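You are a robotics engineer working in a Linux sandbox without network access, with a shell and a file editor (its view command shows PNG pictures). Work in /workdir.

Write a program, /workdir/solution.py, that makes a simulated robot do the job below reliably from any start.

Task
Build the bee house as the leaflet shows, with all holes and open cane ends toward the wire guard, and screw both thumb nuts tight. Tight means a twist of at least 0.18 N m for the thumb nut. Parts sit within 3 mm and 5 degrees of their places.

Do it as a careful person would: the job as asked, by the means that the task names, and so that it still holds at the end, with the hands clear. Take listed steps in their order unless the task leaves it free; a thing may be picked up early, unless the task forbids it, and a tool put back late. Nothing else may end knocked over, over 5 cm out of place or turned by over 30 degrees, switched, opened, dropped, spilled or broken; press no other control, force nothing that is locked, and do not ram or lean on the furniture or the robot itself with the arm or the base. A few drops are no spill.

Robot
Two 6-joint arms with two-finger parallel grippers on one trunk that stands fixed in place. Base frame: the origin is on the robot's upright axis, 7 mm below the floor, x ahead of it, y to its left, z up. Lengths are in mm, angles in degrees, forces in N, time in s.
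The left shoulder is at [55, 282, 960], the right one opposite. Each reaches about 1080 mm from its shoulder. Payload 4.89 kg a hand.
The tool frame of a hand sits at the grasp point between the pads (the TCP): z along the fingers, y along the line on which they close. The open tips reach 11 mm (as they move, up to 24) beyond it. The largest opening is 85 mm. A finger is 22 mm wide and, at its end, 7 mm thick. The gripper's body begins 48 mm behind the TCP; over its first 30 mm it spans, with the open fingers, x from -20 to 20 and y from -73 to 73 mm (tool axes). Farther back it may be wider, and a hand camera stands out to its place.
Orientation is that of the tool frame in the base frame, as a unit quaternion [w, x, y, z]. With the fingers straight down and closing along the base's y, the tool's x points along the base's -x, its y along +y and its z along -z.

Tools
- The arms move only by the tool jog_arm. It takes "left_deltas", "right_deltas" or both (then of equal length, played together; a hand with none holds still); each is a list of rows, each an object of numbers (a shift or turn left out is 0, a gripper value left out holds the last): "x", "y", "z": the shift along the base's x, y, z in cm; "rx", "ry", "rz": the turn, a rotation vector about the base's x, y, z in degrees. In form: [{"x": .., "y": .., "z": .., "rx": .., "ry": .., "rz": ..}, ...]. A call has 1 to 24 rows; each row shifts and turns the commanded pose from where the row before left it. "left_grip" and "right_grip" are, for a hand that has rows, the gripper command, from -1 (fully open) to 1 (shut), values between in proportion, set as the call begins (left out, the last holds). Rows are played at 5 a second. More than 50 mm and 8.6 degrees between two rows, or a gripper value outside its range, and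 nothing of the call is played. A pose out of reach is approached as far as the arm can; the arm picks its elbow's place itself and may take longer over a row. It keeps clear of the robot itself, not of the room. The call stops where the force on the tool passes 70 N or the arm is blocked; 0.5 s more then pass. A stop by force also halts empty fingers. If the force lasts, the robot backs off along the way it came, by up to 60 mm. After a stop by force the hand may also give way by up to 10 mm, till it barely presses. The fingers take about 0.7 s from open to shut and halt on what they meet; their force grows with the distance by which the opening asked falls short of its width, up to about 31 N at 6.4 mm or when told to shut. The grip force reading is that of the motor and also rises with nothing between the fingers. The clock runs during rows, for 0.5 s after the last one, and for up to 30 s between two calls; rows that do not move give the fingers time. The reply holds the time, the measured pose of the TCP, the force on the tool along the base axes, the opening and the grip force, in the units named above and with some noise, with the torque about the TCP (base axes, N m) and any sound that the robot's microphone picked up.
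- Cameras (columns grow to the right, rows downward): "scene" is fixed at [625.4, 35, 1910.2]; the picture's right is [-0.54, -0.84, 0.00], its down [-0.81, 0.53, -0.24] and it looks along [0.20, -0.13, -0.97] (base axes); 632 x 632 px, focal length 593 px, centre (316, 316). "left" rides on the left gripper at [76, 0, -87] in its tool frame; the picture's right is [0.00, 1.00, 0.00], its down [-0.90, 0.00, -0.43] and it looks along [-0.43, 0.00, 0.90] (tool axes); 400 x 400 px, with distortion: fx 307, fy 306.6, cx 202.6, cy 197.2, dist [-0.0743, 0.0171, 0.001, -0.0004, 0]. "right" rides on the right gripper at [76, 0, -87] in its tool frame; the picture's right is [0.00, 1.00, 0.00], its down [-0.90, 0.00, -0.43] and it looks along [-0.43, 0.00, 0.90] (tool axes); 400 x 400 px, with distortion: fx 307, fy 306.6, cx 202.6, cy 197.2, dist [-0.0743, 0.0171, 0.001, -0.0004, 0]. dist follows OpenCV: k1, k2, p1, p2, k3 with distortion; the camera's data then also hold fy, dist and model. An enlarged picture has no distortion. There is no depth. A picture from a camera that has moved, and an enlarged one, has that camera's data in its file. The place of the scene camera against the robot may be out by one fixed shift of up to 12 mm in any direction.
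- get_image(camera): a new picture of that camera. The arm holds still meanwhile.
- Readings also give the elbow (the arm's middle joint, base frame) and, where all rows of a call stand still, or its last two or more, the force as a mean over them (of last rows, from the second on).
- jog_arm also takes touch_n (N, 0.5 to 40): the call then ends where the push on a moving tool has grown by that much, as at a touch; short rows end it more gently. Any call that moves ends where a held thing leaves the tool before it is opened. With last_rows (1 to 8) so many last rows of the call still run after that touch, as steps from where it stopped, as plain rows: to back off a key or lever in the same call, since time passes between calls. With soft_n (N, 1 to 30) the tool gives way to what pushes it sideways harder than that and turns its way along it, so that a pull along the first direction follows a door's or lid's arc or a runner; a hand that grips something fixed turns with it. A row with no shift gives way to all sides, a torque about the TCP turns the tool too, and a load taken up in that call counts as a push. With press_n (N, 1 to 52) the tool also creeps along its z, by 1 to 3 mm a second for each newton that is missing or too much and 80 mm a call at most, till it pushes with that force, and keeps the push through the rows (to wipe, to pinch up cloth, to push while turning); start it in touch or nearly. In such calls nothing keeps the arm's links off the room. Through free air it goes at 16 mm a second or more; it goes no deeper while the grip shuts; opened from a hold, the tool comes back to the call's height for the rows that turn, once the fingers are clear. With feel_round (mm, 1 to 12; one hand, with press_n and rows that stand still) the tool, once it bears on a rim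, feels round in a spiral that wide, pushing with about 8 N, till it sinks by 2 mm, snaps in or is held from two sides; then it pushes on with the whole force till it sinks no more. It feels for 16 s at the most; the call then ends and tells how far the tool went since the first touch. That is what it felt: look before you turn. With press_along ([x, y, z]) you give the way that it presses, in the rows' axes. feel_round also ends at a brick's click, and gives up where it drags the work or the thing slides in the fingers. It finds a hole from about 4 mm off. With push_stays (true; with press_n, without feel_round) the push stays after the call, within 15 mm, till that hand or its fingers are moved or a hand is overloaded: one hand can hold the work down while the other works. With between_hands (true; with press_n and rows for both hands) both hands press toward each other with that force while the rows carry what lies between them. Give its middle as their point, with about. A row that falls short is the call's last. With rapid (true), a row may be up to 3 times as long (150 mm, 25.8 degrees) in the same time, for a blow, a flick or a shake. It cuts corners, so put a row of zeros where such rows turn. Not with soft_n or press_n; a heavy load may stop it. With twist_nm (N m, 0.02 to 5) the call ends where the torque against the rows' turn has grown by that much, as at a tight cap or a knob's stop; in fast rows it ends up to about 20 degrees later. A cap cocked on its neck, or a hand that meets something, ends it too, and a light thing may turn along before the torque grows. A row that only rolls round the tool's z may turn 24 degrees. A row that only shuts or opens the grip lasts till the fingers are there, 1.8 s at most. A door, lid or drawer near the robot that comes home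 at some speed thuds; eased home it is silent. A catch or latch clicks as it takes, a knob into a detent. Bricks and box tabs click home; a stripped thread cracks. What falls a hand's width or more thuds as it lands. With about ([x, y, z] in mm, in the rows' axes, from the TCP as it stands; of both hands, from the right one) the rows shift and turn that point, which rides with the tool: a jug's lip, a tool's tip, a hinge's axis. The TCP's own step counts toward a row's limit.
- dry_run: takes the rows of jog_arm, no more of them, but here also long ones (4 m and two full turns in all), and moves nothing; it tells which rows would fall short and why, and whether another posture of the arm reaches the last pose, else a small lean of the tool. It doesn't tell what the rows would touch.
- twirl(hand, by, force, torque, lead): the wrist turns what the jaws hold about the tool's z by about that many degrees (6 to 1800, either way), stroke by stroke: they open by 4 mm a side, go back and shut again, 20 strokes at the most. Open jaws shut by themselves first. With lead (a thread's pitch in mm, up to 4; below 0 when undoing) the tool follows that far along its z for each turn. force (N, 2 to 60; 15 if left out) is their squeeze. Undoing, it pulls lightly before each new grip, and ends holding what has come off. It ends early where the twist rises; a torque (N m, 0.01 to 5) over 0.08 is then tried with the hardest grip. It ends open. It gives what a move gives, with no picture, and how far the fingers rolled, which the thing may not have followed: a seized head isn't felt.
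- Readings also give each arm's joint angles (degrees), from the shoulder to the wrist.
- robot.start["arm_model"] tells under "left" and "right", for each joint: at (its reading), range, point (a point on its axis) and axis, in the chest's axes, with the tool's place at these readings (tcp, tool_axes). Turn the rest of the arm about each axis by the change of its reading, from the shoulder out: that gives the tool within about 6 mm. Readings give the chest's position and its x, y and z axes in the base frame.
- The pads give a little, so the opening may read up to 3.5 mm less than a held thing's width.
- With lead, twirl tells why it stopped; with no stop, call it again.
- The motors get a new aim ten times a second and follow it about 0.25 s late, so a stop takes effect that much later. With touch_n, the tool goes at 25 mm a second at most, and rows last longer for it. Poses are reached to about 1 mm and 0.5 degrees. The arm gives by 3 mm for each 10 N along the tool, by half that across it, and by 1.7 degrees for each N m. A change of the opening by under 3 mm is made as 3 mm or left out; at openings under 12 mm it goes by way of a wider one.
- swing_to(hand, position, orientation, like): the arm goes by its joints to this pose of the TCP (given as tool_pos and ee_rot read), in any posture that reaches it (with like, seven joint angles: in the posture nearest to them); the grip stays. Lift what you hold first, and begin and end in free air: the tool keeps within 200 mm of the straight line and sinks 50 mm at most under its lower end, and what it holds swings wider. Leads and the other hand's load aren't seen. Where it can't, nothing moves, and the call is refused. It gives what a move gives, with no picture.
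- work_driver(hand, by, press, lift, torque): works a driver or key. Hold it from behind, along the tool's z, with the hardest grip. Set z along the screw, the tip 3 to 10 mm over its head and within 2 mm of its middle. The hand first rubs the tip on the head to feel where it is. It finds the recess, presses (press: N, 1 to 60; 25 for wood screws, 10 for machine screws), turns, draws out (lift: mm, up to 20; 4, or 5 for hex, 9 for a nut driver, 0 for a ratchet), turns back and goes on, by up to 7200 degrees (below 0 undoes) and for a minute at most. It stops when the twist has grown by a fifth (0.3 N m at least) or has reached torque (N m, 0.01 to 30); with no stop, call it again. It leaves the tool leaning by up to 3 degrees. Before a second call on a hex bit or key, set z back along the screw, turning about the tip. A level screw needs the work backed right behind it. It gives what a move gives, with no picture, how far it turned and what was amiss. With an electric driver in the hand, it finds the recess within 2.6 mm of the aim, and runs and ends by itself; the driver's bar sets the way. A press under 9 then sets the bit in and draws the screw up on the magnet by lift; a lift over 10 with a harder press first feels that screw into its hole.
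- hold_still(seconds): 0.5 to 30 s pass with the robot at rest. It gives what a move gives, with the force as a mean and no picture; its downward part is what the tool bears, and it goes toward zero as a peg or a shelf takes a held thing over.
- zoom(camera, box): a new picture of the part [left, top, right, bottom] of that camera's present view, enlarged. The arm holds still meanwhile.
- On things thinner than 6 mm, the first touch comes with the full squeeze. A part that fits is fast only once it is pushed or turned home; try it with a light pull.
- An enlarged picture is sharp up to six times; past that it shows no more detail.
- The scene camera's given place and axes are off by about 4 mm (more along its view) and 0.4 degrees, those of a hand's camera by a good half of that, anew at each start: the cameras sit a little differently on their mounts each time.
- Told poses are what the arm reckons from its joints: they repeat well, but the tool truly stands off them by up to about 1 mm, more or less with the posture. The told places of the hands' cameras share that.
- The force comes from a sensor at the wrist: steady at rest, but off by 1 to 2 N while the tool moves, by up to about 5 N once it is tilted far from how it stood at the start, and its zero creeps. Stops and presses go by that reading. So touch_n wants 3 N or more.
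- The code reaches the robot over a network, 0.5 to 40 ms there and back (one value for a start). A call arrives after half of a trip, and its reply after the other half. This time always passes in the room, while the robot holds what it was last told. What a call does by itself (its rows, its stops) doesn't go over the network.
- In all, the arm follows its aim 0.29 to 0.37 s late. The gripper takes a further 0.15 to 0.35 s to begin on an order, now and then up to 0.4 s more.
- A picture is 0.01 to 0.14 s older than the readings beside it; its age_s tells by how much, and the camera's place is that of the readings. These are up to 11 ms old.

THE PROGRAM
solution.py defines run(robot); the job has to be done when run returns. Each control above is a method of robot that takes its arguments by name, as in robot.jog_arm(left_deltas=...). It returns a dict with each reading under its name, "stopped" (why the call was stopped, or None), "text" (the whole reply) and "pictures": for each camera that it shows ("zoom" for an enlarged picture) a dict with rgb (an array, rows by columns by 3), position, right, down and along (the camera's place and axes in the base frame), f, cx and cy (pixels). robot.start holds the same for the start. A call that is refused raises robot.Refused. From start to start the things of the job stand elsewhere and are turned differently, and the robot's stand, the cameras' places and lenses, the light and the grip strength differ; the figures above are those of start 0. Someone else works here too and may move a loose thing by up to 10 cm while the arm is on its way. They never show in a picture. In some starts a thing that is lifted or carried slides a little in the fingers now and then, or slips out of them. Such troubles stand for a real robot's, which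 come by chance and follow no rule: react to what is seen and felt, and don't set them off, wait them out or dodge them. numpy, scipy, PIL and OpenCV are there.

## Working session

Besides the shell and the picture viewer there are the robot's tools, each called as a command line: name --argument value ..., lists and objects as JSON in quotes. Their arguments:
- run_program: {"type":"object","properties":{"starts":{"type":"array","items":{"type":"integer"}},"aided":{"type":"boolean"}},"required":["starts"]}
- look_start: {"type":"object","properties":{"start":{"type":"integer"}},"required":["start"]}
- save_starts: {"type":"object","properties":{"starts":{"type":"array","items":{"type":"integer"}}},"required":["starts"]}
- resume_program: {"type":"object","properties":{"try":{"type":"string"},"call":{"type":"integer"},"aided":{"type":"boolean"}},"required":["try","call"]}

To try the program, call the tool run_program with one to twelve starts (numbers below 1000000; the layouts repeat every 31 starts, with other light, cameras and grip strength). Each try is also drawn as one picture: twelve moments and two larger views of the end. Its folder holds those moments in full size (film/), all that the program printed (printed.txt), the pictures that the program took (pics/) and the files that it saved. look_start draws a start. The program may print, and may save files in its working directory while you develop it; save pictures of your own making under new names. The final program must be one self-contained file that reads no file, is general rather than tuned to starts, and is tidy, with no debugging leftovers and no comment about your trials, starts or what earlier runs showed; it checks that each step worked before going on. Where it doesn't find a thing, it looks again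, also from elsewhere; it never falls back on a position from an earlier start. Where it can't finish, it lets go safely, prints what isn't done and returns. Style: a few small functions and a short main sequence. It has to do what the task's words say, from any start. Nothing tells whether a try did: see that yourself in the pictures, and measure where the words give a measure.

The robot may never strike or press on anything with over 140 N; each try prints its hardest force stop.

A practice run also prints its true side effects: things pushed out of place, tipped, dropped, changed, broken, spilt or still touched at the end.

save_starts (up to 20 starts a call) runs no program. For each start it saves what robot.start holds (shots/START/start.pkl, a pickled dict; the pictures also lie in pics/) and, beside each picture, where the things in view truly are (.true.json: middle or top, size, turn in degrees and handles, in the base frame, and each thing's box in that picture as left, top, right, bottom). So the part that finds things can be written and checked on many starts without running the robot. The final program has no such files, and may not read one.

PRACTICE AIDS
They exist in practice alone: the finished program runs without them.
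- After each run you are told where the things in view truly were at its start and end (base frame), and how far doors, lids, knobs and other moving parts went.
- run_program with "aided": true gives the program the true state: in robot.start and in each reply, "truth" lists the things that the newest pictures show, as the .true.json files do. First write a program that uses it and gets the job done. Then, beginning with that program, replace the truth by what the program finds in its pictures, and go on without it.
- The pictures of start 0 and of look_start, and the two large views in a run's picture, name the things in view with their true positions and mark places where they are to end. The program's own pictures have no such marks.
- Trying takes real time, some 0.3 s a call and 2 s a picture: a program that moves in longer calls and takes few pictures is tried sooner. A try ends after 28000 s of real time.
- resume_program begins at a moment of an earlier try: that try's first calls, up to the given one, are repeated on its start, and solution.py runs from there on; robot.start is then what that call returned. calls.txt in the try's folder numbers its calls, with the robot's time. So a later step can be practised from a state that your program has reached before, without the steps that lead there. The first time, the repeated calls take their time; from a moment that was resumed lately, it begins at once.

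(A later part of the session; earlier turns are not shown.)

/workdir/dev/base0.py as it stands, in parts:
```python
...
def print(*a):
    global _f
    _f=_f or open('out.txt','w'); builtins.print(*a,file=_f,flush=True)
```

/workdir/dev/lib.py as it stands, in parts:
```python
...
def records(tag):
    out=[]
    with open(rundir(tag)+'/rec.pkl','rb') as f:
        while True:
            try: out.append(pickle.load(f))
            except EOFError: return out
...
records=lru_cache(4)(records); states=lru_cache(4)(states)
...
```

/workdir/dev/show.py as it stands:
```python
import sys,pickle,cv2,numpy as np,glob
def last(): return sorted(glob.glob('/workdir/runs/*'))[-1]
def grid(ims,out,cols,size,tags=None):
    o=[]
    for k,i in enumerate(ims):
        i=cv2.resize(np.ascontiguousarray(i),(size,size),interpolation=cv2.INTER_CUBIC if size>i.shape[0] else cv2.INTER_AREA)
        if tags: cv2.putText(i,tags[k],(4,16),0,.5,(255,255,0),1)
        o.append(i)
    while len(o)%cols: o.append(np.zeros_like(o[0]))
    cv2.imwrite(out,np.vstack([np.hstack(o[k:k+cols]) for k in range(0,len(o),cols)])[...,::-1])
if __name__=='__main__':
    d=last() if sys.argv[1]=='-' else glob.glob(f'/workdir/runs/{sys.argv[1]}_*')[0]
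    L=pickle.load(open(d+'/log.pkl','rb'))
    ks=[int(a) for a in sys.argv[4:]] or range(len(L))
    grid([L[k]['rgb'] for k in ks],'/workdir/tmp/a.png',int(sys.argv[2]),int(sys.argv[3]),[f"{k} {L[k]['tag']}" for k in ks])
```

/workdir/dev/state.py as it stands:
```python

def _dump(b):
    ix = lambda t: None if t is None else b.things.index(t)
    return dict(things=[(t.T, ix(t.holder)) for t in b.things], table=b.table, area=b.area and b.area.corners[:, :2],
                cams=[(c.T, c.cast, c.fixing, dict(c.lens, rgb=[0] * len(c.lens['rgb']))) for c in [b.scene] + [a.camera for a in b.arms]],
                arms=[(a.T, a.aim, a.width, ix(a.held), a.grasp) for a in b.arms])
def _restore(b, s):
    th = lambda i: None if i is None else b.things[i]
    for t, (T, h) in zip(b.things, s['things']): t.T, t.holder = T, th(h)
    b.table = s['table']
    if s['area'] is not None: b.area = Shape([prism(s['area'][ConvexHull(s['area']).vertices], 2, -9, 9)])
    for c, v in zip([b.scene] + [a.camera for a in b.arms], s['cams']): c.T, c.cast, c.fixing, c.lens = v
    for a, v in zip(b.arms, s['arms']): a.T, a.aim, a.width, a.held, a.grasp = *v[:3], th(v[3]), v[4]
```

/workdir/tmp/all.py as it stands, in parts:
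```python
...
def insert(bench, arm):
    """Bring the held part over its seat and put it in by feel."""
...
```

run_program --starts '[62,64,65,70,72,74,75,77,79,80,81,82]' --aided true

```text
start 62: the program ran to its end; ended at 1975 s after 890 calls; force stops 0; side effects: none; picture: runs/023_start62/film.png
truly, at the start (base frame, mm): bee house floor middle [912.0, -150.0, 836.0], turned 90.0 degrees; nest tray middle [867.0, 122.0, 769.0], turned -86.0 degrees; drilled block middle [727.0, -415.0, 764.0], turned -97.0 degrees; drilled block middle [700.0, -532.0, 764.0], turned -97.0 degrees; nest tray middle [1042.0, 167.0, 762.0], turned 1.0 degrees; thick bamboo cane middle [725.0, -81.0, 762.0], turned -86.0 degrees; thick bamboo cane middle [729.0, -147.0, 762.0], turned -86.0 degrees; thick bamboo cane middle [733.0, -213.0, 762.0], turned 94.0 degrees; thick bamboo cane middle [737.0, -282.0, 762.0], turned -86.0 degrees; nest tray middle [735.0, 101.0, 760.0], turned -84.0 degrees; thin bamboo cane middle [723.0, -51.0, 760.0], turned -86.0 degrees; thin bamboo cane middle [727.0, -117.0, 760.0], turned 94.0 degrees; thin bamboo cane middle [731.0, -183.0, 760.0], turned -86.0 degrees; thin bamboo cane middle [735.0, -249.0, 760.0], turned -86.0 degrees; thin bamboo cane middle [739.0, -315.0, 760.0], turned -86.0 degrees; back panel middle [953.0, 354.0, 809.0], turned 27.0 degrees
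truly, at the end (base frame, mm): bee house floor middle [904.0, -130.0, 836.0], turned 113.0 degrees; nest tray middle [903.0, -131.0, 793.0], turned -67.0 degrees; nest tray middle [903.0, -130.0, 830.0], turned -67.0 degrees; thick bamboo cane middle [911.0, -147.0, 832.0], turned -67.0 degrees; thick bamboo cane middle [897.0, -114.0, 832.0], turned -67.0 degrees; nest tray middle [904.0, -131.0, 858.0], turned -67.0 degrees; thin bamboo cane middle [915.0, -157.0, 860.0], turned -67.0 degrees; thin bamboo cane middle [927.0, -184.0, 860.0], turned -67.0 degrees; back panel middle [957.0, -107.0, 815.0], turned -67.0 degrees; wire guard middle [850.0, -152.0, 815.0], turned -67.0 degrees; bee house roof middle [903.0, -131.0, 891.0], turned 113.0 degrees; thumb nut middle [868.0, -46.0, 920.0], turned -45.0 degrees; thumb nut middle [939.0, -213.0, 920.0], turned -106.0 degrees
At the blue tray: the fingers missed the blue tray.
The bee house is built and both thumb nuts are tight.
real 3677 s, cpu 158 s, calls 890

start 64: the program ran to its end; ended at 3213 s after 1846 calls; force stops 0; side effects: none; picture: runs/023_start64/film.png
truly, at the start (base frame, mm): bee house floor middle [881.0, -168.0, 820.0], turned -95.0 degrees; nest tray middle [834.0, 157.0, 754.0], turned -97.0 degrees; drilled block middle [674.0, -352.0, 749.0], turned 98.0 degrees; drilled block middle [674.0, -459.0, 749.0], turned -70.0 degrees; nest tray middle [977.0, 156.0, 747.0], turned -93.0 degrees; thick bamboo cane middle [718.0, -35.0, 746.0], turned -90.0 degrees; thick bamboo cane middle [718.0, -101.0, 746.0], turned -90.0 degrees; thick bamboo cane middle [718.0, -167.0, 746.0], turned 90.0 degrees; thick bamboo cane middle [719.0, -237.0, 746.0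], turned -90.0 degrees; nest tray middle [697.0, 148.0, 744.0], turned -92.0 degrees; thin bamboo cane middle [718.0, -5.0, 744.0], turned -90.0 degrees; thin bamboo cane middle [718.0, -71.0, 744.0], turned 90.0 degrees; thin bamboo cane middle [718.0, -137.0, 744.0], turned -90.0 degrees; thin bamboo cane middle [719.0, -203.0, 744.0], turned -90.0 degrees; thin bamboo cane middle [719.0, -269.0, 744.0], turned -90.0 degrees; back panel middle [835.0, 370.0, 793.0], turned 5.0 degrees
truly, at the end (base frame, mm): bee house floor middle [879.0, -162.0, 820.0], turned -95.0 degrees; nest tray middle [879.0, -163.0, 778.0], turned -95.0 degrees; nest tray middle [879.0, -163.0, 815.0], turned -95.0 degrees; thick bamboo cane middle [878.0, -180.0, 816.0], turned -95.0 degrees; nest tray middle [879.0, -162.0, 842.0], turned -95.0 degrees; thin bamboo cane middle [876.0, -191.0, 844.0], turned -95.0 degrees; thin bamboo cane middle [874.0, -220.0, 844.0], turned -95.0 degrees; back panel middle [937.0, -167.0, 799.0], turned 85.0 degrees; wire guard middle [822.0, -157.0, 799.0], turned -95.0 degrees; bee house roof middle [879.0, -162.0, 876.0], turned -95.0 degrees; thumb nut middle [887.0, -72.0, 904.0], turned -163.0 degrees; thumb nut middle [871.0, -253.0, 910.0], turned -36.0 degrees
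At the blue tray: something slipped out of the right hand.
At the thumb nut: the thumb nut does not get tight.
At the thumb nut: the thumb nut does not get tight.
At the thumb nut: the thumb nut does not get tight.
At the thumb nut: the thumb nut does not get tight.
At the thumb nut: the thumb nut does not get tight.
At the thumb nut: the thumb nut does not get tight.
Stopping, as every attempt at the thumb nut failed. Not done: tighten thumb nut, tighten thumb nut, tighten thumb nut
real 6271 s, cpu 169 s, calls 1846

start 65: the program ran to its end; ended at 2605 s after 1344 calls; force stops 0; side effects: none; picture: runs/023_start65/film.png
truly, at the start (base frame, mm): bee house floor middle [883.0, 127.0, 823.0], turned -177.0 degrees; nest tray middle [757.0, 327.0, 757.0], turned -74.0 degrees; drilled block middle [725.0, -173.0, 752.0], turned -85.0 degrees; drilled block middle [750.0, -313.0, 752.0], turned -119.0 degrees; nest tray middle [911.0, 370.0, 750.0], turned -75.0 degrees; thick bamboo cane middle [675.0, 124.0, 750.0], turned -81.0 degrees; thick bamboo cane middle [686.0, 58.0, 750.0], turned -81.0 degrees; thick bamboo cane middle [696.0, -7.0, 750.0], turned 99.0 degrees; thick bamboo cane middle [707.0, -75.0, 750.0], turned -81.0 degrees; nest tray middle [632.0, 297.0, 747.0], turned -78.0 degrees; thin bamboo cane middle [671.0, 154.0, 747.0], turned -81.0 degrees; thin bamboo cane middle [681.0, 88.0, 747.0], turned 99.0 degrees; thin bamboo cane middle [691.0, 23.0, 747.0], turned -81.0 degrees; thin bamboo cane middle [702.0, -42.0, 747.0], turned -81.0 degrees; thin bamboo cane middle [712.0, -107.0, 747.0], turned -81.0 degrees; back panel middle [776.0, 572.0, 796.0], turned 1.0 degrees
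truly, at the end (base frame, mm): bee house floor middle [882.0, 129.0, 823.0], turned -178.0 degrees; nest tray middle [882.0, 130.0, 781.0], turned -178.0 degrees; nest tray middle [883.0, 130.0, 818.0], turned -178.0 degrees; nest tray middle [881.0, 130.0, 845.0], turned -178.0 degrees; thin bamboo cane middle [940.0, 132.0, 847.0], turned -178.0 degrees; back panel middle [885.0, 71.0, 802.0], turned 2.0 degrees; wire guard middle [881.0, 188.0, 802.0], turned 2.0 degrees; bee house roof middle [882.0, 129.0, 879.0], turned -178.0 degrees; thumb nut middle [973.0, 133.0, 907.0], turned -124.0 degrees; thumb nut middle [791.0, 126.0, 907.0], turned -56.0 degrees; panel stand middle [777.0, 550.0, 745.0], turned -89.0 degrees
At the green tray: something slipped out of the left hand.
At the roof: something slipped out of the right hand.
At the thumb nut: the thumb nut does not get tight.
At the thumb nut: the thumb nut does not get tight.
The bee house is built and both thumb nuts are tight.
real 5048 s, cpu 188 s, calls 1344

start 70: the program ran to its end; ended at 1792 s after 795 calls; force stops 0; side effects: none; picture: runs/023_start70/film.png
truly, at the start (base frame, mm): bee house floor middle [920.0, -38.0, 830.0], turned -67.0 degrees; nest tray middle [831.0, 208.0, 764.0], turned -82.0 degrees; drilled block middle [800.0, -416.0, 759.0], turned 55.0 degrees; drilled block middle [873.0, -544.0, 759.0], turned -139.0 degrees; nest tray middle [962.0, 247.0, 757.0], turned -81.0 degrees; thick bamboo cane middle [731.0, -50.0, 757.0], turned -86.0 degrees; thick bamboo cane middle [735.0, -116.0, 757.0], turned -86.0 degrees; thick bamboo cane middle [740.0, -181.0, 757.0], turned 94.0 degrees; thick bamboo cane middle [745.0, -251.0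, 757.0], turned -86.0 degrees; nest tray middle [696.0, 172.0, 754.0], turned -75.0 degrees; thin bamboo cane middle [729.0, -20.0, 754.0], turned -86.0 degrees; thin bamboo cane middle [733.0, -85.0, 754.0], turned 94.0 degrees; thin bamboo cane middle [738.0, -151.0, 754.0], turned -86.0 degrees; thin bamboo cane middle [742.0, -217.0, 754.0], turned -86.0 degrees; thin bamboo cane middle [747.0, -283.0, 754.0], turned -86.0 degrees; back panel middle [761.0, 397.0, 803.0], turned 14.0 degrees
truly, at the end (base frame, mm): bee house floor middle [921.0, -41.0, 830.0], turned -67.0 degrees; nest tray middle [921.0, -41.0, 788.0], turned -68.0 degrees; nest tray middle [921.0, -41.0, 825.0], turned -68.0 degrees; nest tray middle [920.0, -41.0, 852.0], turned -68.0 degrees; thin bamboo cane middle [932.0, -68.0, 854.0], turned -67.0 degrees; back panel middle [974.0, -18.0, 809.0], turned -67.0 degrees; wire guard middle [867.0, -62.0, 809.0], turned -68.0 degrees; bee house roof middle [922.0, -41.0, 886.0], turned -67.0 degrees; thumb nut middle [956.0, -125.0, 914.0], turned 149.0 degrees; thumb nut middle [886.0, 43.0, 914.0], turned -43.0 degrees; panel stand middle [766.0, 376.0, 752.0], turned -76.0 degrees
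At the thin cane: the thin cane has shifted too far in the fingers.
The bee house is built and both thumb nuts are tight.
real 2938 s, cpu 138 s, calls 795

start 72: the program ran to its end; ended at 2000 s after 851 calls; force stops 0; side effects: none; picture: runs/023_start72/film.png
truly, at the start (base frame, mm): bee house floor middle [915.0, -6.0, 825.0], turned -78.0 degrees; nest tray middle [788.0, 242.0, 758.0], turned -89.0 degrees; drilled block middle [730.0, -313.0, 753.0], turned 91.0 degrees; drilled block middle [767.0, -445.0, 753.0], turned 131.0 degrees; nest tray middle [955.0, 281.0, 751.0], turned -73.0 degrees; thick bamboo cane middle [759.0, 0.0, 751.0], turned -85.0 degrees; thick bamboo cane middle [765.0, -66.0, 751.0], turned -85.0 degrees; thick bamboo cane middle [771.0, -132.0, 751.0], turned 95.0 degrees; thick bamboo cane middle [777.0, -201.0, 751.0], turned -85.0 degrees; nest tray middle [656.0, 181.0, 748.0], turned -81.0 degrees; thin bamboo cane middle [757.0, 30.0, 748.0], turned -85.0 degrees; thin bamboo cane middle [763.0, -36.0, 748.0], turned 95.0 degrees; thin bamboo cane middle [768.0, -102.0, 748.0], turned -85.0 degrees; thin bamboo cane middle [774.0, -167.0, 748.0], turned -85.0 degrees; thin bamboo cane middle [780.0, -233.0, 748.0], turned -85.0 degrees; back panel middle [729.0, 446.0, 797.0], turned 17.0 degrees
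truly, at the end (base frame, mm): bee house floor middle [913.0, -7.0, 825.0], turned -78.0 degrees; nest tray middle [913.0, -7.0, 782.0], turned -78.0 degrees; nest tray middle [913.0, -8.0, 819.0], turned -78.0 degrees; thick bamboo cane middle [903.0, 44.0, 821.0], turned -78.0 degrees; nest tray middle [913.0, -8.0, 846.0], turned -78.0 degrees; thin bamboo cane middle [902.0, 48.0, 848.0], turned -78.0 degrees; back panel middle [970.0, 4.0, 803.0], turned -78.0 degrees; wire guard middle [856.0, -19.0, 803.0], turned -78.0 degrees; bee house roof middle [914.0, -8.0, 880.0], turned -78.0 degrees; thumb nut middle [932.0, -96.0, 908.0], turned 105.0 degrees; thumb nut middle [895.0, 82.0, 908.0], turned 61.0 degrees; panel stand middle [736.0, 425.0, 746.0], turned -73.0 degrees
At the thumb nut: the fingers missed the thumb nut.
The bee house is built and both thumb nuts are tight.
real 3290 s, cpu 163 s, calls 851

start 74: the program ran to its end; ended at 778 s after 328 calls; force stops 0; side effects: bee thin2 is still touched; picture: runs/023_start74/film.png
truly, at the start (base frame, mm): bee house floor middle [878.0, 19.0, 820.0], turned -172.0 degrees; nest tray middle [795.0, 237.0, 753.0], turned -84.0 degrees; drilled block middle [713.0, -378.0, 748.0], turned -115.0 degrees; drilled block middle [816.0, -486.0, 748.0], turned 138.0 degrees; nest tray middle [937.0, 294.0, 746.0], turned -84.0 degrees; thick bamboo cane middle [674.0, 18.0, 746.0], turned -85.0 degrees; thick bamboo cane middle [679.0, -48.0, 746.0], turned -85.0 degrees; thick bamboo cane middle [685.0, -113.0, 746.0], turned 95.0 degrees; thick bamboo cane middle [691.0, -183.0, 746.0], turned -85.0 degrees; nest tray middle [665.0, 225.0, 744.0], turned -78.0 degrees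; thin bamboo cane middle [671.0, 48.0, 744.0], turned -85.0 degrees; thin bamboo cane middle [677.0, -17.0, 744.0], turned 95.0 degrees; thin bamboo cane middle [682.0, -83.0, 744.0], turned -85.0 degrees; thin bamboo cane middle [688.0, -149.0, 744.0], turned -85.0 degrees; thin bamboo cane middle [694.0, -215.0, 744.0], turned -85.0 degrees; back panel middle [716.0, 440.0, 793.0], turned 4.0 degrees
truly, at the end (base frame, mm): bee house floor middle [878.0, 19.0, 820.0], turned -172.0 degrees; nest tray middle [878.0, 20.0, 777.0], turned -172.0 degrees; drilled block middle [842.0, 14.0, 780.0], turned -172.0 degrees; drilled block middle [913.0, 25.0, 780.0], turned -171.0 degrees; nest tray middle [878.0, 20.0, 814.0], turned -172.0 degrees; thick bamboo cane middle [931.0, 26.0, 817.0], turned -172.0 degrees; thick bamboo cane middle [896.0, 22.0, 817.0], turned -172.0 degrees; thick bamboo cane middle [827.0, 12.0, 817.0], turned -172.0 degrees; thick bamboo cane middle [861.0, 18.0, 816.0], turned -172.0 degrees; nest tray middle [878.0, 20.0, 842.0], turned -172.0 degrees; thin bamboo cane middle [935.0, 28.0, 844.0], turned -172.0 degrees; thin bamboo cane middle [821.0, 10.0, 897.0], turned -173.0 degrees; thin bamboo cane middle [908.0, 24.0, 844.0], turned -172.0 degrees; thin bamboo cane middle [879.0, 20.0, 844.0], turned -172.0 degrees; thin bamboo cane middle [850.0, 16.0, 844.0], turned -172.0 degrees; back panel middle [716.0, 440.0, 793.0], turned 4.0 degrees
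At the green tray: the green tray is not where it was.
At the thin cane: the thin cane has shifted too far in the fingers.
At the thin cane: there is nowhere to put the thin cane down.
At the thin cane: there is nowhere to put the thin cane down.
At the thin cane: there is nowhere to put the thin cane down.
At the thin cane: there is nowhere to put the thin cane down.
At the thin cane: there is nowhere to put the thin cane down.
Stopping, as every attempt at the thin cane failed. Not done: install thin cane, install wire guard, install back panel, install roof, install thumb nut, install thumb nut, tighten thumb nut, tighten thumb nut, tighten thumb nut
real 1200 s, cpu 132 s, calls 328

start 75: the program ran to its end; ended at 3440 s after 1915 calls; force stops 0; side effects: none; picture: runs/023_start75/film.png
truly, at the start (base frame, mm): bee house floor middle [925.0, -222.0, 823.0], turned 86.0 degrees; nest tray middle [859.0, 115.0, 757.0], turned -95.0 degrees; drilled block middle [663.0, -374.0, 752.0], turned -84.0 degrees; drilled block middle [675.0, -464.0, 752.0], turned -98.0 degrees; nest tray middle [981.0, 72.0, 750.0], turned -100.0 degrees; thick bamboo cane middle [753.0, -64.0, 750.0], turned -96.0 degrees; thick bamboo cane middle [746.0, -129.0, 750.0], turned -96.0 degrees; thick bamboo cane middle [739.0, -195.0, 750.0], turned 84.0 degrees; thick bamboo cane middle [731.0, -264.0, 750.0], turned -96.0 degrees; nest tray middle [730.0, 124.0, 747.0], turned -100.0 degrees; thin bamboo cane middle [756.0, -34.0, 747.0], turned -96.0 degrees; thin bamboo cane middle [749.0, -99.0, 747.0], turned 84.0 degrees; thin bamboo cane middle [742.0, -165.0, 747.0], turned -96.0 degrees; thin bamboo cane middle [735.0, -230.0, 747.0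], turned -96.0 degrees; thin bamboo cane middle [728.0, -296.0, 747.0], turned -96.0 degrees; back panel middle [843.0, 341.0, 796.0], turned 5.0 degrees
truly, at the end (base frame, mm): bee house floor middle [878.0, -215.0, 823.0], turned 87.0 degrees; nest tray middle [878.0, -214.0, 781.0], turned -93.0 degrees; drilled block middle [874.0, -250.0, 784.0], turned -93.0 degrees; drilled block middle [879.0, -178.0, 784.0], turned -93.0 degrees; nest tray middle [878.0, -215.0, 818.0], turned -93.0 degrees; nest tray middle [878.0, -215.0, 845.0], turned -94.0 degrees; back panel middle [936.0, -219.0, 802.0], turned 87.0 degrees; wire guard middle [820.0, -212.0, 802.0], turned -93.0 degrees; bee house roof middle [878.0, -215.0, 879.0], turned -93.0 degrees; thumb nut middle [883.0, -124.0, 907.0], turned -149.0 degrees; thumb nut middle [873.0, -306.0, 913.0], turned 147.0 degrees
At the thick cane: something slipped out of the right hand.
At the thumb nut: the thumb nut does not get tight.
At the thumb nut: the thumb nut does not get tight.
At the thumb nut: the thumb nut does not get tight.
At the thumb nut: the thumb nut does not get tight.
At the thumb nut: the thumb nut does not get tight.
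At the thumb nut: the thumb nut does not get tight.
Stopping, as every attempt at the thumb nut failed. Not done: tighten thumb nut, tighten thumb nut, tighten thumb nut
real 7106 s, cpu 263 s, calls 1915

start 77: the program ran to its end; ended at 252 s after 87 calls; force stops 0; side effects: bee tray block is still touched; picture: runs/023_start77/film.png
truly, at the start (base frame, mm): bee house floor middle [919.0, 36.0, 835.0], turned -162.0 degrees; nest tray middle [805.0, 292.0, 768.0], turned -85.0 degrees; drilled block middle [805.0, -195.0, 763.0], turned 100.0 degrees; drilled block middle [764.0, -346.0, 763.0], turned 148.0 degrees; nest tray middle [951.0, 273.0, 761.0], turned -76.0 degrees; thick bamboo cane middle [704.0, 104.0, 761.0], turned -81.0 degrees; thick bamboo cane middle [714.0, 39.0, 761.0], turned -81.0 degrees; thick bamboo cane middle [724.0, -26.0, 761.0], turned 99.0 degrees; thick bamboo cane middle [735.0, -95.0, 761.0], turned -81.0 degrees; nest tray middle [671.0, 299.0, 758.0], turned -81.0 degrees; thin bamboo cane middle [699.0, 134.0, 758.0], turned -81.0 degrees; thin bamboo cane middle [709.0, 69.0, 758.0], turned 99.0 degrees; thin bamboo cane middle [719.0, 4.0, 758.0], turned -81.0 degrees; thin bamboo cane middle [730.0, -61.0, 758.0], turned -81.0 degrees; thin bamboo cane middle [740.0, -127.0, 758.0], turned -81.0 degrees; back panel middle [830.0, 533.0, 807.0], turned -14.0 degrees
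truly, at the end (base frame, mm): bee house floor middle [897.0, 58.0, 835.0], turned -162.0 degrees; nest tray middle [898.0, 57.0, 974.0], turned 18.0 degrees; drilled block middle [805.0, -195.0, 763.0], turned 100.0 degrees; drilled block middle [764.0, -346.0, 763.0], turned 148.0 degrees; nest tray middle [951.0, 273.0, 761.0], turned -76.0 degrees; thick bamboo cane middle [704.0, 104.0, 761.0], turned -81.0 degrees; thick bamboo cane middle [714.0, 39.0, 761.0], turned -81.0 degrees; thick bamboo cane middle [724.0, -26.0, 761.0], turned 99.0 degrees; thick bamboo cane middle [735.0, -95.0, 761.0], turned -81.0 degrees; nest tray middle [671.0, 299.0, 758.0], turned -81.0 degrees; thin bamboo cane middle [699.0, 134.0, 758.0], turned -81.0 degrees; thin bamboo cane middle [709.0, 69.0, 758.0], turned 99.0 degrees; thin bamboo cane middle [719.0, 4.0, 758.0], turned -81.0 degrees; thin bamboo cane middle [730.0, -61.0, 758.0], turned -81.0 degrees; thin bamboo cane middle [740.0, -127.0, 758.0], turned -81.0 degrees; back panel middle [830.0, 533.0, 807.0], turned -14.0 degrees
At the green tray: the floor is not where it was.
At the green tray: there is nowhere to put the green tray down.
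At the green tray: there is nowhere to put the green tray down.
At the green tray: there is nowhere to put the green tray down.
At the green tray: there is nowhere to put the green tray down.
At the green tray: there is nowhere to put the green tray down.
Stopping, as every attempt at the green tray failed. Not done: install green tray, install drilled block, install drilled block, install yellow tray, install thick cane, install thick cane, install thick cane, install thick cane, install blue tray, install thin cane, install thin cane, install thin cane, install thin cane, install thin cane, install wire guard, install back panel, install roof, install thumb nut, install thumb nut, tighten thumb nut, tighten thumb nut, tighten thumb nut
real 615 s, cpu 89 s, calls 87

start 79: the program ran to its end; ended at 1799 s after 801 calls; force stops 0; side effects: none; picture: runs/023_start79/film.png
truly, at the start (base frame, mm): bee house floor middle [930.0, 142.0, 831.0], turned -7.0 degrees; nest tray middle [828.0, 350.0, 765.0], turned -81.0 degrees; drilled block middle [790.0, -172.0, 760.0], turned 105.0 degrees; drilled block middle [787.0, -258.0, 760.0], turned 103.0 degrees; nest tray middle [959.0, 372.0, 758.0], turned -89.0 degrees; thick bamboo cane middle [716.0, 148.0, 757.0], turned -84.0 degrees; thick bamboo cane middle [723.0, 82.0, 757.0], turned -84.0 degrees; thick bamboo cane middle [730.0, 17.0, 757.0], turned 96.0 degrees; thick bamboo cane middle [737.0, -53.0, 757.0], turned -84.0 degrees; nest tray middle [668.0, 339.0, 755.0], turned 98.0 degrees; thin bamboo cane middle [713.0, 178.0, 755.0], turned -84.0 degrees; thin bamboo cane middle [719.0, 112.0, 755.0], turned 96.0 degrees; thin bamboo cane middle [726.0, 47.0, 755.0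], turned -84.0 degrees; thin bamboo cane middle [733.0, -19.0, 755.0], turned -84.0 degrees; thin bamboo cane middle [740.0, -85.0, 755.0], turned -84.0 degrees; back panel middle [770.0, 580.0, 804.0], turned -21.0 degrees
truly, at the end (base frame, mm): bee house floor middle [894.0, 163.0, 831.0], turned 5.0 degrees; nest tray middle [893.0, 162.0, 789.0], turned 5.0 degrees; nest tray middle [893.0, 163.0, 826.0], turned 5.0 degrees; thick bamboo cane middle [946.0, 167.0, 828.0], turned 5.0 degrees; thick bamboo cane middle [876.0, 161.0, 828.0], turned 5.0 degrees; nest tray middle [893.0, 163.0, 853.0], turned 5.0 degrees; thin bamboo cane middle [893.0, 162.0, 855.0], turned 5.0 degrees; thin bamboo cane middle [835.0, 158.0, 855.0], turned 5.0 degrees; back panel middle [888.0, 221.0, 810.0], turned 5.0 degrees; wire guard middle [898.0, 105.0, 810.0], turned 5.0 degrees; bee house roof middle [894.0, 163.0, 886.0], turned -175.0 degrees; thumb nut middle [985.0, 171.0, 915.0], turned 153.0 degrees; thumb nut middle [803.0, 155.0, 915.0], turned -62.0 degrees; panel stand middle [763.0, 559.0, 753.0], turned -111.0 degrees
At the thumb nut: something slipped out of the right hand.
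The bee house is built and both thumb nuts are tight.
real 3089 s, cpu 174 s, calls 801

start 80: the program ran to its end; ended at 744 s after 201 calls; force stops 0; side effects: none; picture: runs/023_start80/film.png
truly, at the start (base frame, mm): bee house floor middle [838.0, -304.0, 819.0], turned -177.0 degrees; nest tray middle [808.0, 18.0, 753.0], turned -96.0 degrees; drilled block middle [559.0, -428.0, 748.0], turned 67.0 degrees; drilled block middle [596.0, -562.0, 748.0], turned -10.0 degrees; nest tray middle [946.0, -38.0, 746.0], turned -103.0 degrees; thick bamboo cane middle [661.0, -137.0, 746.0], turned -101.0 degrees; thick bamboo cane middle [648.0, -202.0, 746.0], turned -101.0 degrees; thick bamboo cane middle [635.0, -267.0, 746.0], turned 79.0 degrees; thick bamboo cane middle [621.0, -335.0, 746.0], turned -101.0 degrees; nest tray middle [680.0, 92.0, 743.0], turned -102.0 degrees; thin bamboo cane middle [667.0, -108.0, 743.0], turned -101.0 degrees; thin bamboo cane middle [654.0, -172.0, 743.0], turned 79.0 degrees; thin bamboo cane middle [641.0, -237.0, 743.0], turned -101.0 degrees; thin bamboo cane middle [628.0, -302.0, 743.0], turned -101.0 degrees; thin bamboo cane middle [615.0, -366.0, 743.0], turned -101.0 degrees; back panel middle [986.0, 194.0, 792.0], turned -16.0 degrees
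truly, at the end (base frame, mm): bee house floor middle [838.0, -304.0, 819.0], turned -177.0 degrees; nest tray middle [808.0, 18.0, 753.0], turned -96.0 degrees; drilled block middle [559.0, -428.0, 748.0], turned 67.0 degrees; drilled block middle [596.0, -562.0, 748.0], turned -10.0 degrees; nest tray middle [946.0, -38.0, 746.0], turned -103.0 degrees; thick bamboo cane middle [661.0, -137.0, 746.0], turned -101.0 degrees; thick bamboo cane middle [648.0, -202.0, 746.0], turned -101.0 degrees; thick bamboo cane middle [635.0, -267.0, 746.0], turned 79.0 degrees; thick bamboo cane middle [621.0, -335.0, 746.0], turned -101.0 degrees; nest tray middle [680.0, 92.0, 743.0], turned -102.0 degrees; thin bamboo cane middle [667.0, -108.0, 743.0], turned -101.0 degrees; thin bamboo cane middle [654.0, -172.0, 743.0], turned 79.0 degrees; thin bamboo cane middle [641.0, -237.0, 743.0], turned -101.0 degrees; thin bamboo cane middle [628.0, -302.0, 743.0], turned -101.0 degrees; thin bamboo cane middle [615.0, -366.0, 743.0], turned -101.0 degrees; back panel middle [986.0, 194.0, 792.0], turned -16.0 degrees
Stopping, as the thumb nut can't be found. Not done: place_floor floor, install green tray, install drilled block, install drilled block, install yellow tray, install thick cane, install thick cane, install thick cane, install thick cane, install blue tray, install thin cane, install thin cane, install thin cane, install thin cane, install thin cane, install wire guard, install back panel, install roof, install thumb nut, install thumb nut, tighten thumb nut, tighten thumb nut, tighten thumb nut
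real 1139 s, cpu 264 s, calls 201

start 81: the program ran to its end; ended at 2078 s after 1074 calls; force stops 0; side effects: none; picture: runs/023_start81/film.png
truly, at the start (base frame, mm): bee house floor middle [840.0, -240.0, 825.0], turned -109.0 degrees; nest tray middle [832.0, 26.0, 758.0], turned -98.0 degrees; drilled block middle [672.0, -434.0, 753.0], turned -81.0 degrees; drilled block middle [689.0, -585.0, 753.0], turned 11.0 degrees; nest tray middle [964.0, 13.0, 751.0], turned -93.0 degrees; thick bamboo cane middle [684.0, -111.0, 751.0], turned -96.0 degrees; thick bamboo cane middle [677.0, -177.0, 751.0], turned -96.0 degrees; thick bamboo cane middle [670.0, -242.0, 751.0], turned 84.0 degrees; thick bamboo cane middle [662.0, -311.0, 751.0], turned -96.0 degrees; nest tray middle [708.0, 106.0, 749.0], turned -100.0 degrees; thin bamboo cane middle [687.0, -81.0, 749.0], turned -96.0 degrees; thin bamboo cane middle [680.0, -147.0, 749.0], turned 84.0 degrees; thin bamboo cane middle [673.0, -212.0, 749.0], turned -96.0 degrees; thin bamboo cane middle [666.0, -278.0, 749.0], turned -96.0 degrees; thin bamboo cane middle [659.0, -344.0, 749.0], turned -96.0 degrees; back panel middle [923.0, 271.0, 797.0], turned 11.0 degrees
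truly, at the end (base frame, mm): bee house floor middle [839.0, -238.0, 825.0], turned -109.0 degrees; nest tray middle [839.0, -237.0, 782.0], turned -109.0 degrees; nest tray middle [839.0, -237.0, 819.0], turned -109.0 degrees; nest tray middle [839.0, -238.0, 847.0], turned -109.0 degrees; thin bamboo cane middle [830.0, -265.0, 849.0], turned -109.0 degrees; back panel middle [895.0, -256.0, 803.0], turned 72.0 degrees; wire guard middle [785.0, -219.0, 803.0], turned 71.0 degrees; bee house roof middle [839.0, -238.0, 880.0], turned -109.0 degrees; thumb nut middle [810.0, -324.0, 909.0], turned -114.0 degrees; thumb nut middle [868.0, -152.0, 909.0], turned -62.0 degrees; cane board middle [673.0, -211.0, 742.0], turned -96.0 degrees
At the thumb nut: the thumb nut does not get tight.
The bee house is built and both thumb nuts are tight.
real 4250 s, cpu 147 s, calls 1074

start 82: the program ran to its end; ended at 2011 s after 930 calls; force stops 0; side effects: none; picture: runs/023_start82/film.png
truly, at the start (base frame, mm): bee house floor middle [904.0, -141.0, 823.0], turned 50.0 degrees; nest tray middle [821.0, 163.0, 757.0], turned -91.0 degrees; drilled block middle [715.0, -399.0, 752.0], turned -114.0 degrees; drilled block middle [791.0, -631.0, 752.0], turned 100.0 degrees; nest tray middle [1004.0, 158.0, 750.0], turned -99.0 degrees; thick bamboo cane middle [699.0, -12.0, 750.0], turned -92.0 degrees; thick bamboo cane middle [697.0, -78.0, 750.0], turned -92.0 degrees; thick bamboo cane middle [695.0, -144.0, 750.0], turned 88.0 degrees; thick bamboo cane middle [693.0, -214.0, 750.0], turned -92.0 degrees; nest tray middle [697.0, 188.0, 747.0], turned -87.0 degrees; thin bamboo cane middle [700.0, 18.0, 747.0], turned -92.0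 degrees; thin bamboo cane middle [698.0, -48.0, 747.0], turned 88.0 degrees; thin bamboo cane middle [696.0, -114.0, 747.0], turned -92.0 degrees; thin bamboo cane middle [694.0, -180.0, 747.0], turned -92.0 degrees; thin bamboo cane middle [692.0, -246.0, 747.0], turned -92.0 degrees; back panel middle [898.0, 391.0, 796.0], turned 28.0 degrees
truly, at the end (base frame, mm): bee house floor middle [903.0, -140.0, 823.0], turned 50.0 degrees; nest tray middle [902.0, -140.0, 781.0], turned -130.0 degrees; nest tray middle [902.0, -140.0, 818.0], turned -130.0 degrees; thick bamboo cane middle [891.0, -152.0, 820.0], turned -130.0 degrees; nest tray middle [902.0, -140.0, 845.0], turned -130.0 degrees; thin bamboo cane middle [883.0, -162.0, 847.0], turned -130.0 degrees; back panel middle [948.0, -177.0, 802.0], turned 50.0 degrees; wire guard middle [859.0, -102.0, 802.0], turned 50.0 degrees; bee house roof middle [903.0, -140.0, 879.0], turned 50.0 degrees; thumb nut middle [844.0, -209.0, 907.0], turned 147.0 degrees; thumb nut middle [962.0, -70.0, 907.0], turned 114.0 degrees
At the thumb nut: something slipped out of the right hand.
At the thumb nut: the thumb nut does not get tight.
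The bee house is built and both thumb nuts are tight.
real 3642 s, cpu 176 s, calls 930
```

```bash
cd /workdir; for s in 64 75 65 81 82 62 70 72 79; do echo "== $s"; grep -E 'stroke|stopped|turning|NUT|TROUBLE' runs/023_start$s/out.txt | sed 's/^\[[0-9]* [0-9]*s\] //' | awk '/^stroke/{printf "%d ", $3*100; next} /^stopped/{printf "S%s:", $2; next} /NUT/{print "NUT", $0; next} {printf "\n%s: ", substr($0,1,90)}' | cut -c1-330 | head -9; echo; done
```

```text
== 64

TROUBLE blue tray something slipped out of the right hand [697.46 147.7  871.74]: 
turning right 0.6312075400422388 [  1.34  -2.32  29.17  12.56  -7.25 119.49]: 1 2 3 2 2 1 1 2 2 2 3 2 2 3 2 2 2 1 1 -1 1 5 0 1 0 1 1 1 1 10 S17:19 S34:8 S10:13 S34:10 S7:15 S35:12 S36:11 S35:13 S35:12 S36:6 S35:14 S35:15 S35:9 S35:17 S35:12 
TROUBLE thumb nut the thumb nut does not get tight [887.29 -76.49 904.25]: 
turning right 0.6300122564551153 [  1.34  -2.32  29.17  12.56  -7.25 119.49]: S34:14 S34:6 S34:17 S34:15 S34:15 S33:16 S32:11 S32:15 S32:19 S31:13 S30:14 S29:12 S29:15 S29:14 S29:15 S28:15 S29:10 S28:19 S27:9 S27:14 S28:13 S27:15 S27:16 S26:5 S27:14 S26:9 S26:16 S25:13 S25:3 S25:16 S25:15 S25:16 S25:17 S25:15 S25:15 S24:2 S24:4 
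TROUBLE thumb nut the thumb nut does not get tight [887.22 -76.42 904.25]: 
turning right 0.6324993149262119 [  1.34  -2.32  29.17  12.56  -7.25 119.49]: S23:12 S23:15 S22:14 S22:11 S22:11 S22:9 S22:11 S22:1 S22:5 S21:4 S21:7 S21:7 S21:5 S21:9 S21:11 S21:1 S20:6 S20:9 S19:5 S19:7 S19:9 S19:7 S19:6 S19:7 S19:8 S18:7 S18:6 S18:11 S18:9 S18:5 S17:11 S18:10 S18:14 S17:9 S16:8 S16:16 S16:9 S17:12 S16:10 S16:
TROUBLE thumb nut the thumb nut does not get tight [887.56 -74.83 904.25]: 
turning right 0.633421440624659 [  1.34  -2.32  29.17  12.56  -7.25 119.49]: S14:5 S15:8 S14:5 S14:11 S14:6 S14:-6 S13:9 S13:5 S14:10 S-19:6 S13:6 S12:9 S12:13 S12:15 S13:14 13 S10:10 S34:-2 S12:14 S34:2 S12:17 S12:16 S12:15 S34:7 S11:16 S34:4 S11:13 S34:0 S33:-4 S35:8 S34:2 S11:13 S12:17 S34:2 S11:17 S10:16 S35:8 S35:10 S33:1 S

== 75

TROUBLE thick cane something slipped out of the right hand [ 745.6  -129.51  788.19]: 
turning right 0.5087393457451039 [  0.69  -2.59  29.17  10.99  -8.43 104.57]: 3 3 4 4 3 2 2 3 3 4 2 3 3 4 3 3 4 4 3 3 3 2 2 3 2 3 3 3 2 9 S-8:30 S35:7 S36:8 S10:17 S35:11 S8:14 S8:15 S35:15 S35:14 S35:14 S35:15 S36:17 S36:15 S35:16 S35:17 
TROUBLE thumb nut the thumb nut does not get tight [ 886.52 -130.58  908.79]: 
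turning right 0.5087909072102625 [  0.69  -2.59  29.17  10.99  -8.43 104.57]: S35:17 S35:8 S34:18 S34:8 S34:17 S34:18 S34:17 S33:7 S33:19 S32:19 S32:7 S32:18 S31:21 S31:16 S30:19 S29:19 S29:18 S28:18 S28:18 S28:17 S28:18 S27:16 S27:18 S26:18 S26:19 S26:18 S25:12 S25:19 S25:14 S25:19 S25:9 S25:17 S24:18 S24:17 S24:18 S24:20 S23:1
TROUBLE thumb nut the thumb nut does not get tight [ 885.14 -129.12  908.79]: 
turning right 0.5069894548561548 [  0.69  -2.59  29.17  10.99  -8.43 104.57]: S21:14 S21:19 S21:16 S21:19 S21:18 S20:17 S20:20 S20:18 S20:21 S19:13 S19:4 S19:17 S18:6 S18:1 S19:12 S18:7 S18:7 S17:19 S17:19 S18:21 S17:19 S17:16 S17:13 S16:19 S17:19 S17:15 S16:18 S16:18 S16:19 S15:18 S16:18 S15:19 S15:20 S14:13 S15:20 S14:18 S14:1
TROUBLE thumb nut the thumb nut does not get tight [ 884.78 -128.15  908.79]: 
turning right 0.5046216153047294 [  0.69  -2.59  29.17  10.99  -8.43 104.57]: S12:17 S13:18 S33:5 S35:5 S12:16 S12:19 S12:19 S12:18 S12:6 S12:18 S11:13 S34:5 S11:17 S11:17 S10:12 S34:9 S35:12 S36:11 S34:1 S11:18 S35:11 S10:15 S35:10 S36:11 S36:11 S33:5 S34:10 S10:19 S10:16 S10:17 S36:13 S34:11 S36:11 S35:6 S10:17 S35:13 S36:14 S

== 65

TROUBLE green tray something slipped out of the left hand [756.76 329.23 794.47]: 
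TROUBLE roof something slipped out of the right hand [ 896.35 -166.14  784.85]: 
turning left 1.6637351369251805 [  5.07  -1.36  29.82  34.36  -4.52 161.66]: 3 4 3 1 0 3 3 3 6 3 3 4 2 1 4 3 3 1 4 4 3 4 5 2 0 3 1 2 4 12 S-16:19 S34:10 S35:7 S9:14 S10:16 S35:12 S36:7 S36:13 S36:14 S35:15 S36:13 S36:16 S36:19 S35:19 S35:18 
TROUBLE thumb nut the thumb nut does not get tight [972.75 134.79 906.44]: 
turning left 1.649063601211804 [  5.07  -1.36  29.82  34.36  -4.52 161.66]: S35:14 S35:19 S35:18 S35:3 S34:19 S34:19 S34:16 S34:19 S33:19 S33:18 S32:16 S31:18 S32:12 S30:15 S31:17 S31:16 S29:16 S29:14 S29:19 S29:12 S28:16 S28:3 S27:13 S27:17 S27:19 S26:18 S26:14 S26:15 S26:13 S26:17 S25:16 S26:17 S23:15 S25:17 S24:16 S24:17 S24:

turning left 0.17267867506006468 [  0.    -0.    27.41   0.     0.   165.  ]: 2 4 4 3 2 3 2 3 4 0 0 3 3 3 2 3 3 5 2 3 2 2 3 2 2 3 2 3 3 10 S-2:34 S16:20 S16:18 S15:19 S14:19 S34:4 S35:4 S35:8 S35:8 S12:14 S12:19 S35:10 S35:11 S34:10 S35:13 
TROUBLE thumb nut the thumb nut does not get tight [790.78 126.72 906.87]: 

== 81

turning right 0.37721054673252424 [  0.    -0.    27.41   0.     0.   120.  ]: 2 1 2 3 -2 2 -1 2 2 1 3 2 2 2 2 2 3 3 0 0 1 3 1 2 1 0 0 -4 3 7 S4:42 S22:21 S20:18 S19:21 NUT NUT []

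turning right 0.1451547330552434 [  0.    -0.    27.41  -0.     0.   105.  ]: 3 2 3 0 0 1 2 2 1 1 2 2 2 1 2 1 2 -1 0 0 0 -1 3 -1 3 3 1 -2 1 9 S7:36 S25:23 NUT NUT []

turning right 0.37721054673252424 [  0.    -0.    27.41   0.     0.   120.  ]: S18:17 S18:19 S18:17 S18:18 S17:18 S17:19 S16:19 S33:19 S16:22 S14:17 S15:18 S13:18 S13:21 S36:9 S12:17 S35:2 S35:10 S35:8 S35:9 S35:11 S35:3 S35:2 S34:9 S34:10 S35:13 S36:12 S35:12 S36:13 S35:16 S36:17 S36:15 S35:18 S35:12 S35:17 S35:18 S35:20 S35:18
TROUBLE thumb nut the thumb nut does not get tight [ 867.95 -151.    909.64]: 
turning right 0.37560948359741997 [  0.    -0.    27.41   0.     0.   120.  ]: S34:18 S33:19 S34:20 S34:19 S33:18 S33:19 S33:19 S33:20 S33:19 S33:21 S32:18 S32:17 S32:18 S32:21 S32:22 S31:18 S31:19 S31:19 S31:19 S31:20 S30:21 S31:18 S30:16 S30:20 S30:22 NUT NUT []

== 82

TROUBLE thumb nut something slipped out of the right hand [ 703.64 -479.6   917.06]: 
turning right 2.0232405958226516 [  4.55  -2.63  29.82  31.28  -8.38 147.15]: 0 4 -2 2 3 4 3 5 3 -2 2 4 3 2 2 0 2 3 0 1 -1 0 -1 2 1 7 5 1 5 7 S1:39 S35:31 NUT NUT []

turning right 0.21099689974238894 [  0.    -0.    27.41   0.     0.   135.  ]: 2 4 3 2 1 3 3 1 1 3 4 3 3 4 4 1 2 2 -1 3 0 2 2 0 1 0 3 4 0 8 S-2:43 S36:8 S35:6 S35:6 S35:6 S36:10 S34:5 S36:13 S34:7 S36:1 S35:13 S35:15 S36:15 S35:12 S36:17 
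TROUBLE thumb nut the thumb nut does not get tight [ 844.22 -209.38  906.42]: 
turning right 0.20977289549971304 [  0.    -0.    27.41   0.     0.   135.  ]: S36:17 S35:13 S36:15 S36:16 S35:15 S35:19 S36:19 S36:19 S36:21 S36:22 S36:19 S36:20 S36:24 NUT NUT []

turning right 2.0021606566845223 [  4.55  -2.63  29.82  31.28  -8.38 147.15]: S34:28 S36:20 S34:28 NUT NUT []

== 62

TROUBLE blue tray the fingers missed the blue tray [733.93 101.71 759.37]: 
turning right 0.5773258733663365 [-0.   -2.68 29.17  9.42 -9.42 89.64]: 2 4 5 5 3 0 4 0 5 3 2 5 3 4 1 5 3 -3 3 3 4 3 4 3 3 4 3 3 3 9 S19:24 S31:42 NUT NUT []

turning right 0.7103472933588979 [ -0.69  -2.59  29.17   7.85 -10.23  74.71]: 4 3 4 1 1 3 3 3 3 2 2 2 2 3 -1 3 2 2 5 4 2 2 2 3 4 3 3 2 3 12 S12:-1 S35:34 S35:31 NUT NUT []

turning right 0.5773258733663365 [-0.   -2.68 29.17  9.42 -9.42 89.64]: S35:15 S35:14 S35:11 S36:11 S35:14 S35:15 S35:9 S35:10 S36:5 S35:6 S36:8 S36:6 S36:15 S36:16 S36:17 S36:17 S36:19 S35:18 S35:20 S37:33 S36:32 NUT NUT []

== 70

TROUBLE thin cane the thin cane has shifted too far in the fingers [944.1  -91.66 899.46]: 
turning left 0.7183371712682196 [ -1.9   -1.9   29.17   4.71 -11.38  44.83]: 1 4 0 3 1 1 -3 1 0 1 2 3 0 0 2 3 0 0 0 1 -1 0 -2 -1 1 2 0 1 -1 15 S15:34 S30:23 NUT NUT []

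turning right 1.4110844872727228 [ -0.    -5.25  29.82  18.82 -18.82  88.56]: 2 1 3 1 4 2 1 0 1 3 1 2 6 3 3 -3 0 3 3 -1 0 3 4 1 -1 -2 2 0 3 13 S14:28 S28:26 NUT NUT []

turning left 0.7183371712682196 [ -1.9   -1.9   29.17   4.71 -11.38  44.83]: S26:25 S24:21 NUT NUT []

== 72

TROUBLE thumb nut the fingers missed the thumb nut [ 861.24 -499.52  743.24]: 
turning left 0.627078757167697 [ -1.34  -2.32  29.17   6.28 -10.88  59.77]: 4 2 4 1 0 3 5 1 3 3 3 3 5 1 5 2 3 3 2 4 6 3 3 3 2 4 4 1 2 6 S15:6 S31:34 S36:11 S35:28 NUT NUT []

turning right 1.2898812018806811 [ -0.    -5.25  29.82  18.82 -18.82  88.56]: 6 2 -1 6 3 5 4 0 3 3 2 3 2 6 5 1 5 1 4 4 -2 3 5 3 2 2 3 0 5 14 S-1:44 S34:26 NUT NUT []

turning left 0.627078757167697 [ -1.34  -2.32  29.17   6.28 -10.88  59.77]: S21:40 S36:28 NUT NUT []

== 79

TROUBLE thumb nut something slipped out of the right hand [ 740.57 -150.16  795.21]: 
turning left 0.17592837147145785 [ -0.     0.    27.41   0.     0.   -15.  ]: 2 1 1 1 3 3 2 2 2 0 0 2 -1 0 2 0 3 2 0 0 0 0 3 2 -1 1 0 1 0 8 S20:28 S35:51 NUT NUT []

turning left 1.7297543431160567 [ -5.07   1.36  29.82  -3.14 -23.86 -14.78]: 3 5 2 3 0 -4 -1 0 3 1 4 -1 1 1 0 -2 2 3 4 4 -2 4 -1 3 0 0 5 0 -2 9 S20:37 S35:42 NUT NUT []

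turning left 0.17592837147145785 [ -0.     0.    27.41   0.     0.   -15.  ]: S35:48 S35:45 NUT NUT []
```

```bash
cd /workdir && cat > tmp/t1.py <<'E'
import sys; sys.path.insert(0,"/workdir/dev")
from lib import *
L=records('023:70')
for i,(n,k,r) in enumerate(L):
    if i>480 and r.get('truth'):
        nuts=[x for x in r['truth'] if 'nut' in x['name']]
        if n=='zoom' or nuts: print(i,n,k.get('camera'),len(r['truth']),[x['name'] for x in r['truth']][-3:],nuts[:1])
E
python tmp/t1.py | head -20 | cut -c1-300; ls runs/023_start70; grep -E 'stopped|stroke' runs/023_start64/out.txt | sed -n 28,44p;  grep -E 'stopped|stroke' runs/023_start82/out.txt | sed -n 63,74p
```

```text
481 zoom right 16 ['thin bamboo cane', 'thin bamboo cane', 'back panel'] []
489 zoom right 16 ['thin bamboo cane', 'thin bamboo cane', 'back panel'] []
490 zoom right 16 ['thin bamboo cane', 'thin bamboo cane', 'back panel'] []
495 zoom right 16 ['thin bamboo cane', 'thin bamboo cane', 'back panel'] []
496 zoom right 16 ['thin bamboo cane', 'thin bamboo cane', 'back panel'] []
501 zoom left 16 ['thin bamboo cane', 'thin bamboo cane', 'back panel'] []
637 zoom scene 16 ['thin bamboo cane', 'thin bamboo cane', 'back panel'] []
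640 zoom right 16 ['thin bamboo cane', 'thin bamboo cane', 'back panel'] []
776 zoom scene 16 ['thin bamboo cane', 'thin bamboo cane', 'back panel'] []
779 zoom left 16 ['thin bamboo cane', 'thin bamboo cane', 'back panel'] []
795 zoom scene 16 ['thin bamboo cane', 'thin bamboo cane', 'back panel'] []
calls.txt
film
film.png
out.txt
pics
printed.txt
rec.pkl
solution.py
states.pkl
[577 1340s] stroke -36 0.01 [ 0.7  0.1 -0.1] [887.67 -76.73 897.79]
[581 1349s] stroke -36 0.01 [0.1 0.5 0. ] [887.7  -76.72 897.59]
[585 1358s] stroke -36 0.1 [0.6 0.6 0.1] [887.71 -76.7  897.39]
[588 1365s] stopped 17 0.0
[590 1367s] stroke 1 0.19 [-0.2 -0.3  0.4] [887.74 -76.67 897.19]
[593 1372s] stopped 34 -0.08
[595 1374s] stroke 18 0.08 [-0.2  0.5  0. ] [887.73 -76.68 897.09]
[598 1379s] stopped 10 -0.05
[600 1381s] stroke -6 0.13 [0.  0.7 0.1] [887.72 -76.66 897.04]
[603 1386s] stopped 34 -0.1
[605 1388s] stroke 18 0.1 [-0.2  0.4 -0.1] [887.72 -76.62 896.93]
[608 1394s] stopped 7 0.01
[610 1396s] stroke -9 0.15 [-0.4  0.1  0.2] [887.71 -76.6  896.88]
[613 1400s] stopped 35 -0.03
[615 1403s] stroke 19 0.12 [0.5 0.3 0.1] [887.69 -76.6  896.75]
[618 1407s] stopped 36 -0.01
[620 1409s] stroke 20 0.11 [-0.2 -0.1 -0.1] [887.71 -76.58 896.71]
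[745 1742s] stroke -36 0.0 [0.1 0.1 0. ] [ 844.09 -209.16  899.77]
[749 1751s] stroke -36 0.08 [-0.3 -0.4  0.2] [ 844.09 -209.15  899.57]
[752 1759s] stopped -2 -0.28
[754 1761s] stroke -18 0.43 [-0.1 -0.3 -0.1] [ 844.08 -209.17  899.37]
[757 1766s] stopped 36 -0.24
[759 1769s] stroke 20 0.08 [ 0.5  0.1 -0.1] [ 844.07 -209.19  899.21]
[762 1772s] stopped 35 -0.24
[764 1775s] stroke 19 0.06 [ 0.3 -0.5  0.1] [ 844.1  -209.18  899.17]
[767 1778s] stopped 35 -0.24
[769 1781s] stroke 19 0.06 [-0.4 -0.3  0.5] [ 844.11 -209.21  899.12]
[772 1784s] stopped 35 -0.24
[774 1787s] stroke 19 0.06 [ 0.5 -0.5  0.1] [ 844.09 -209.22  899.08]
```

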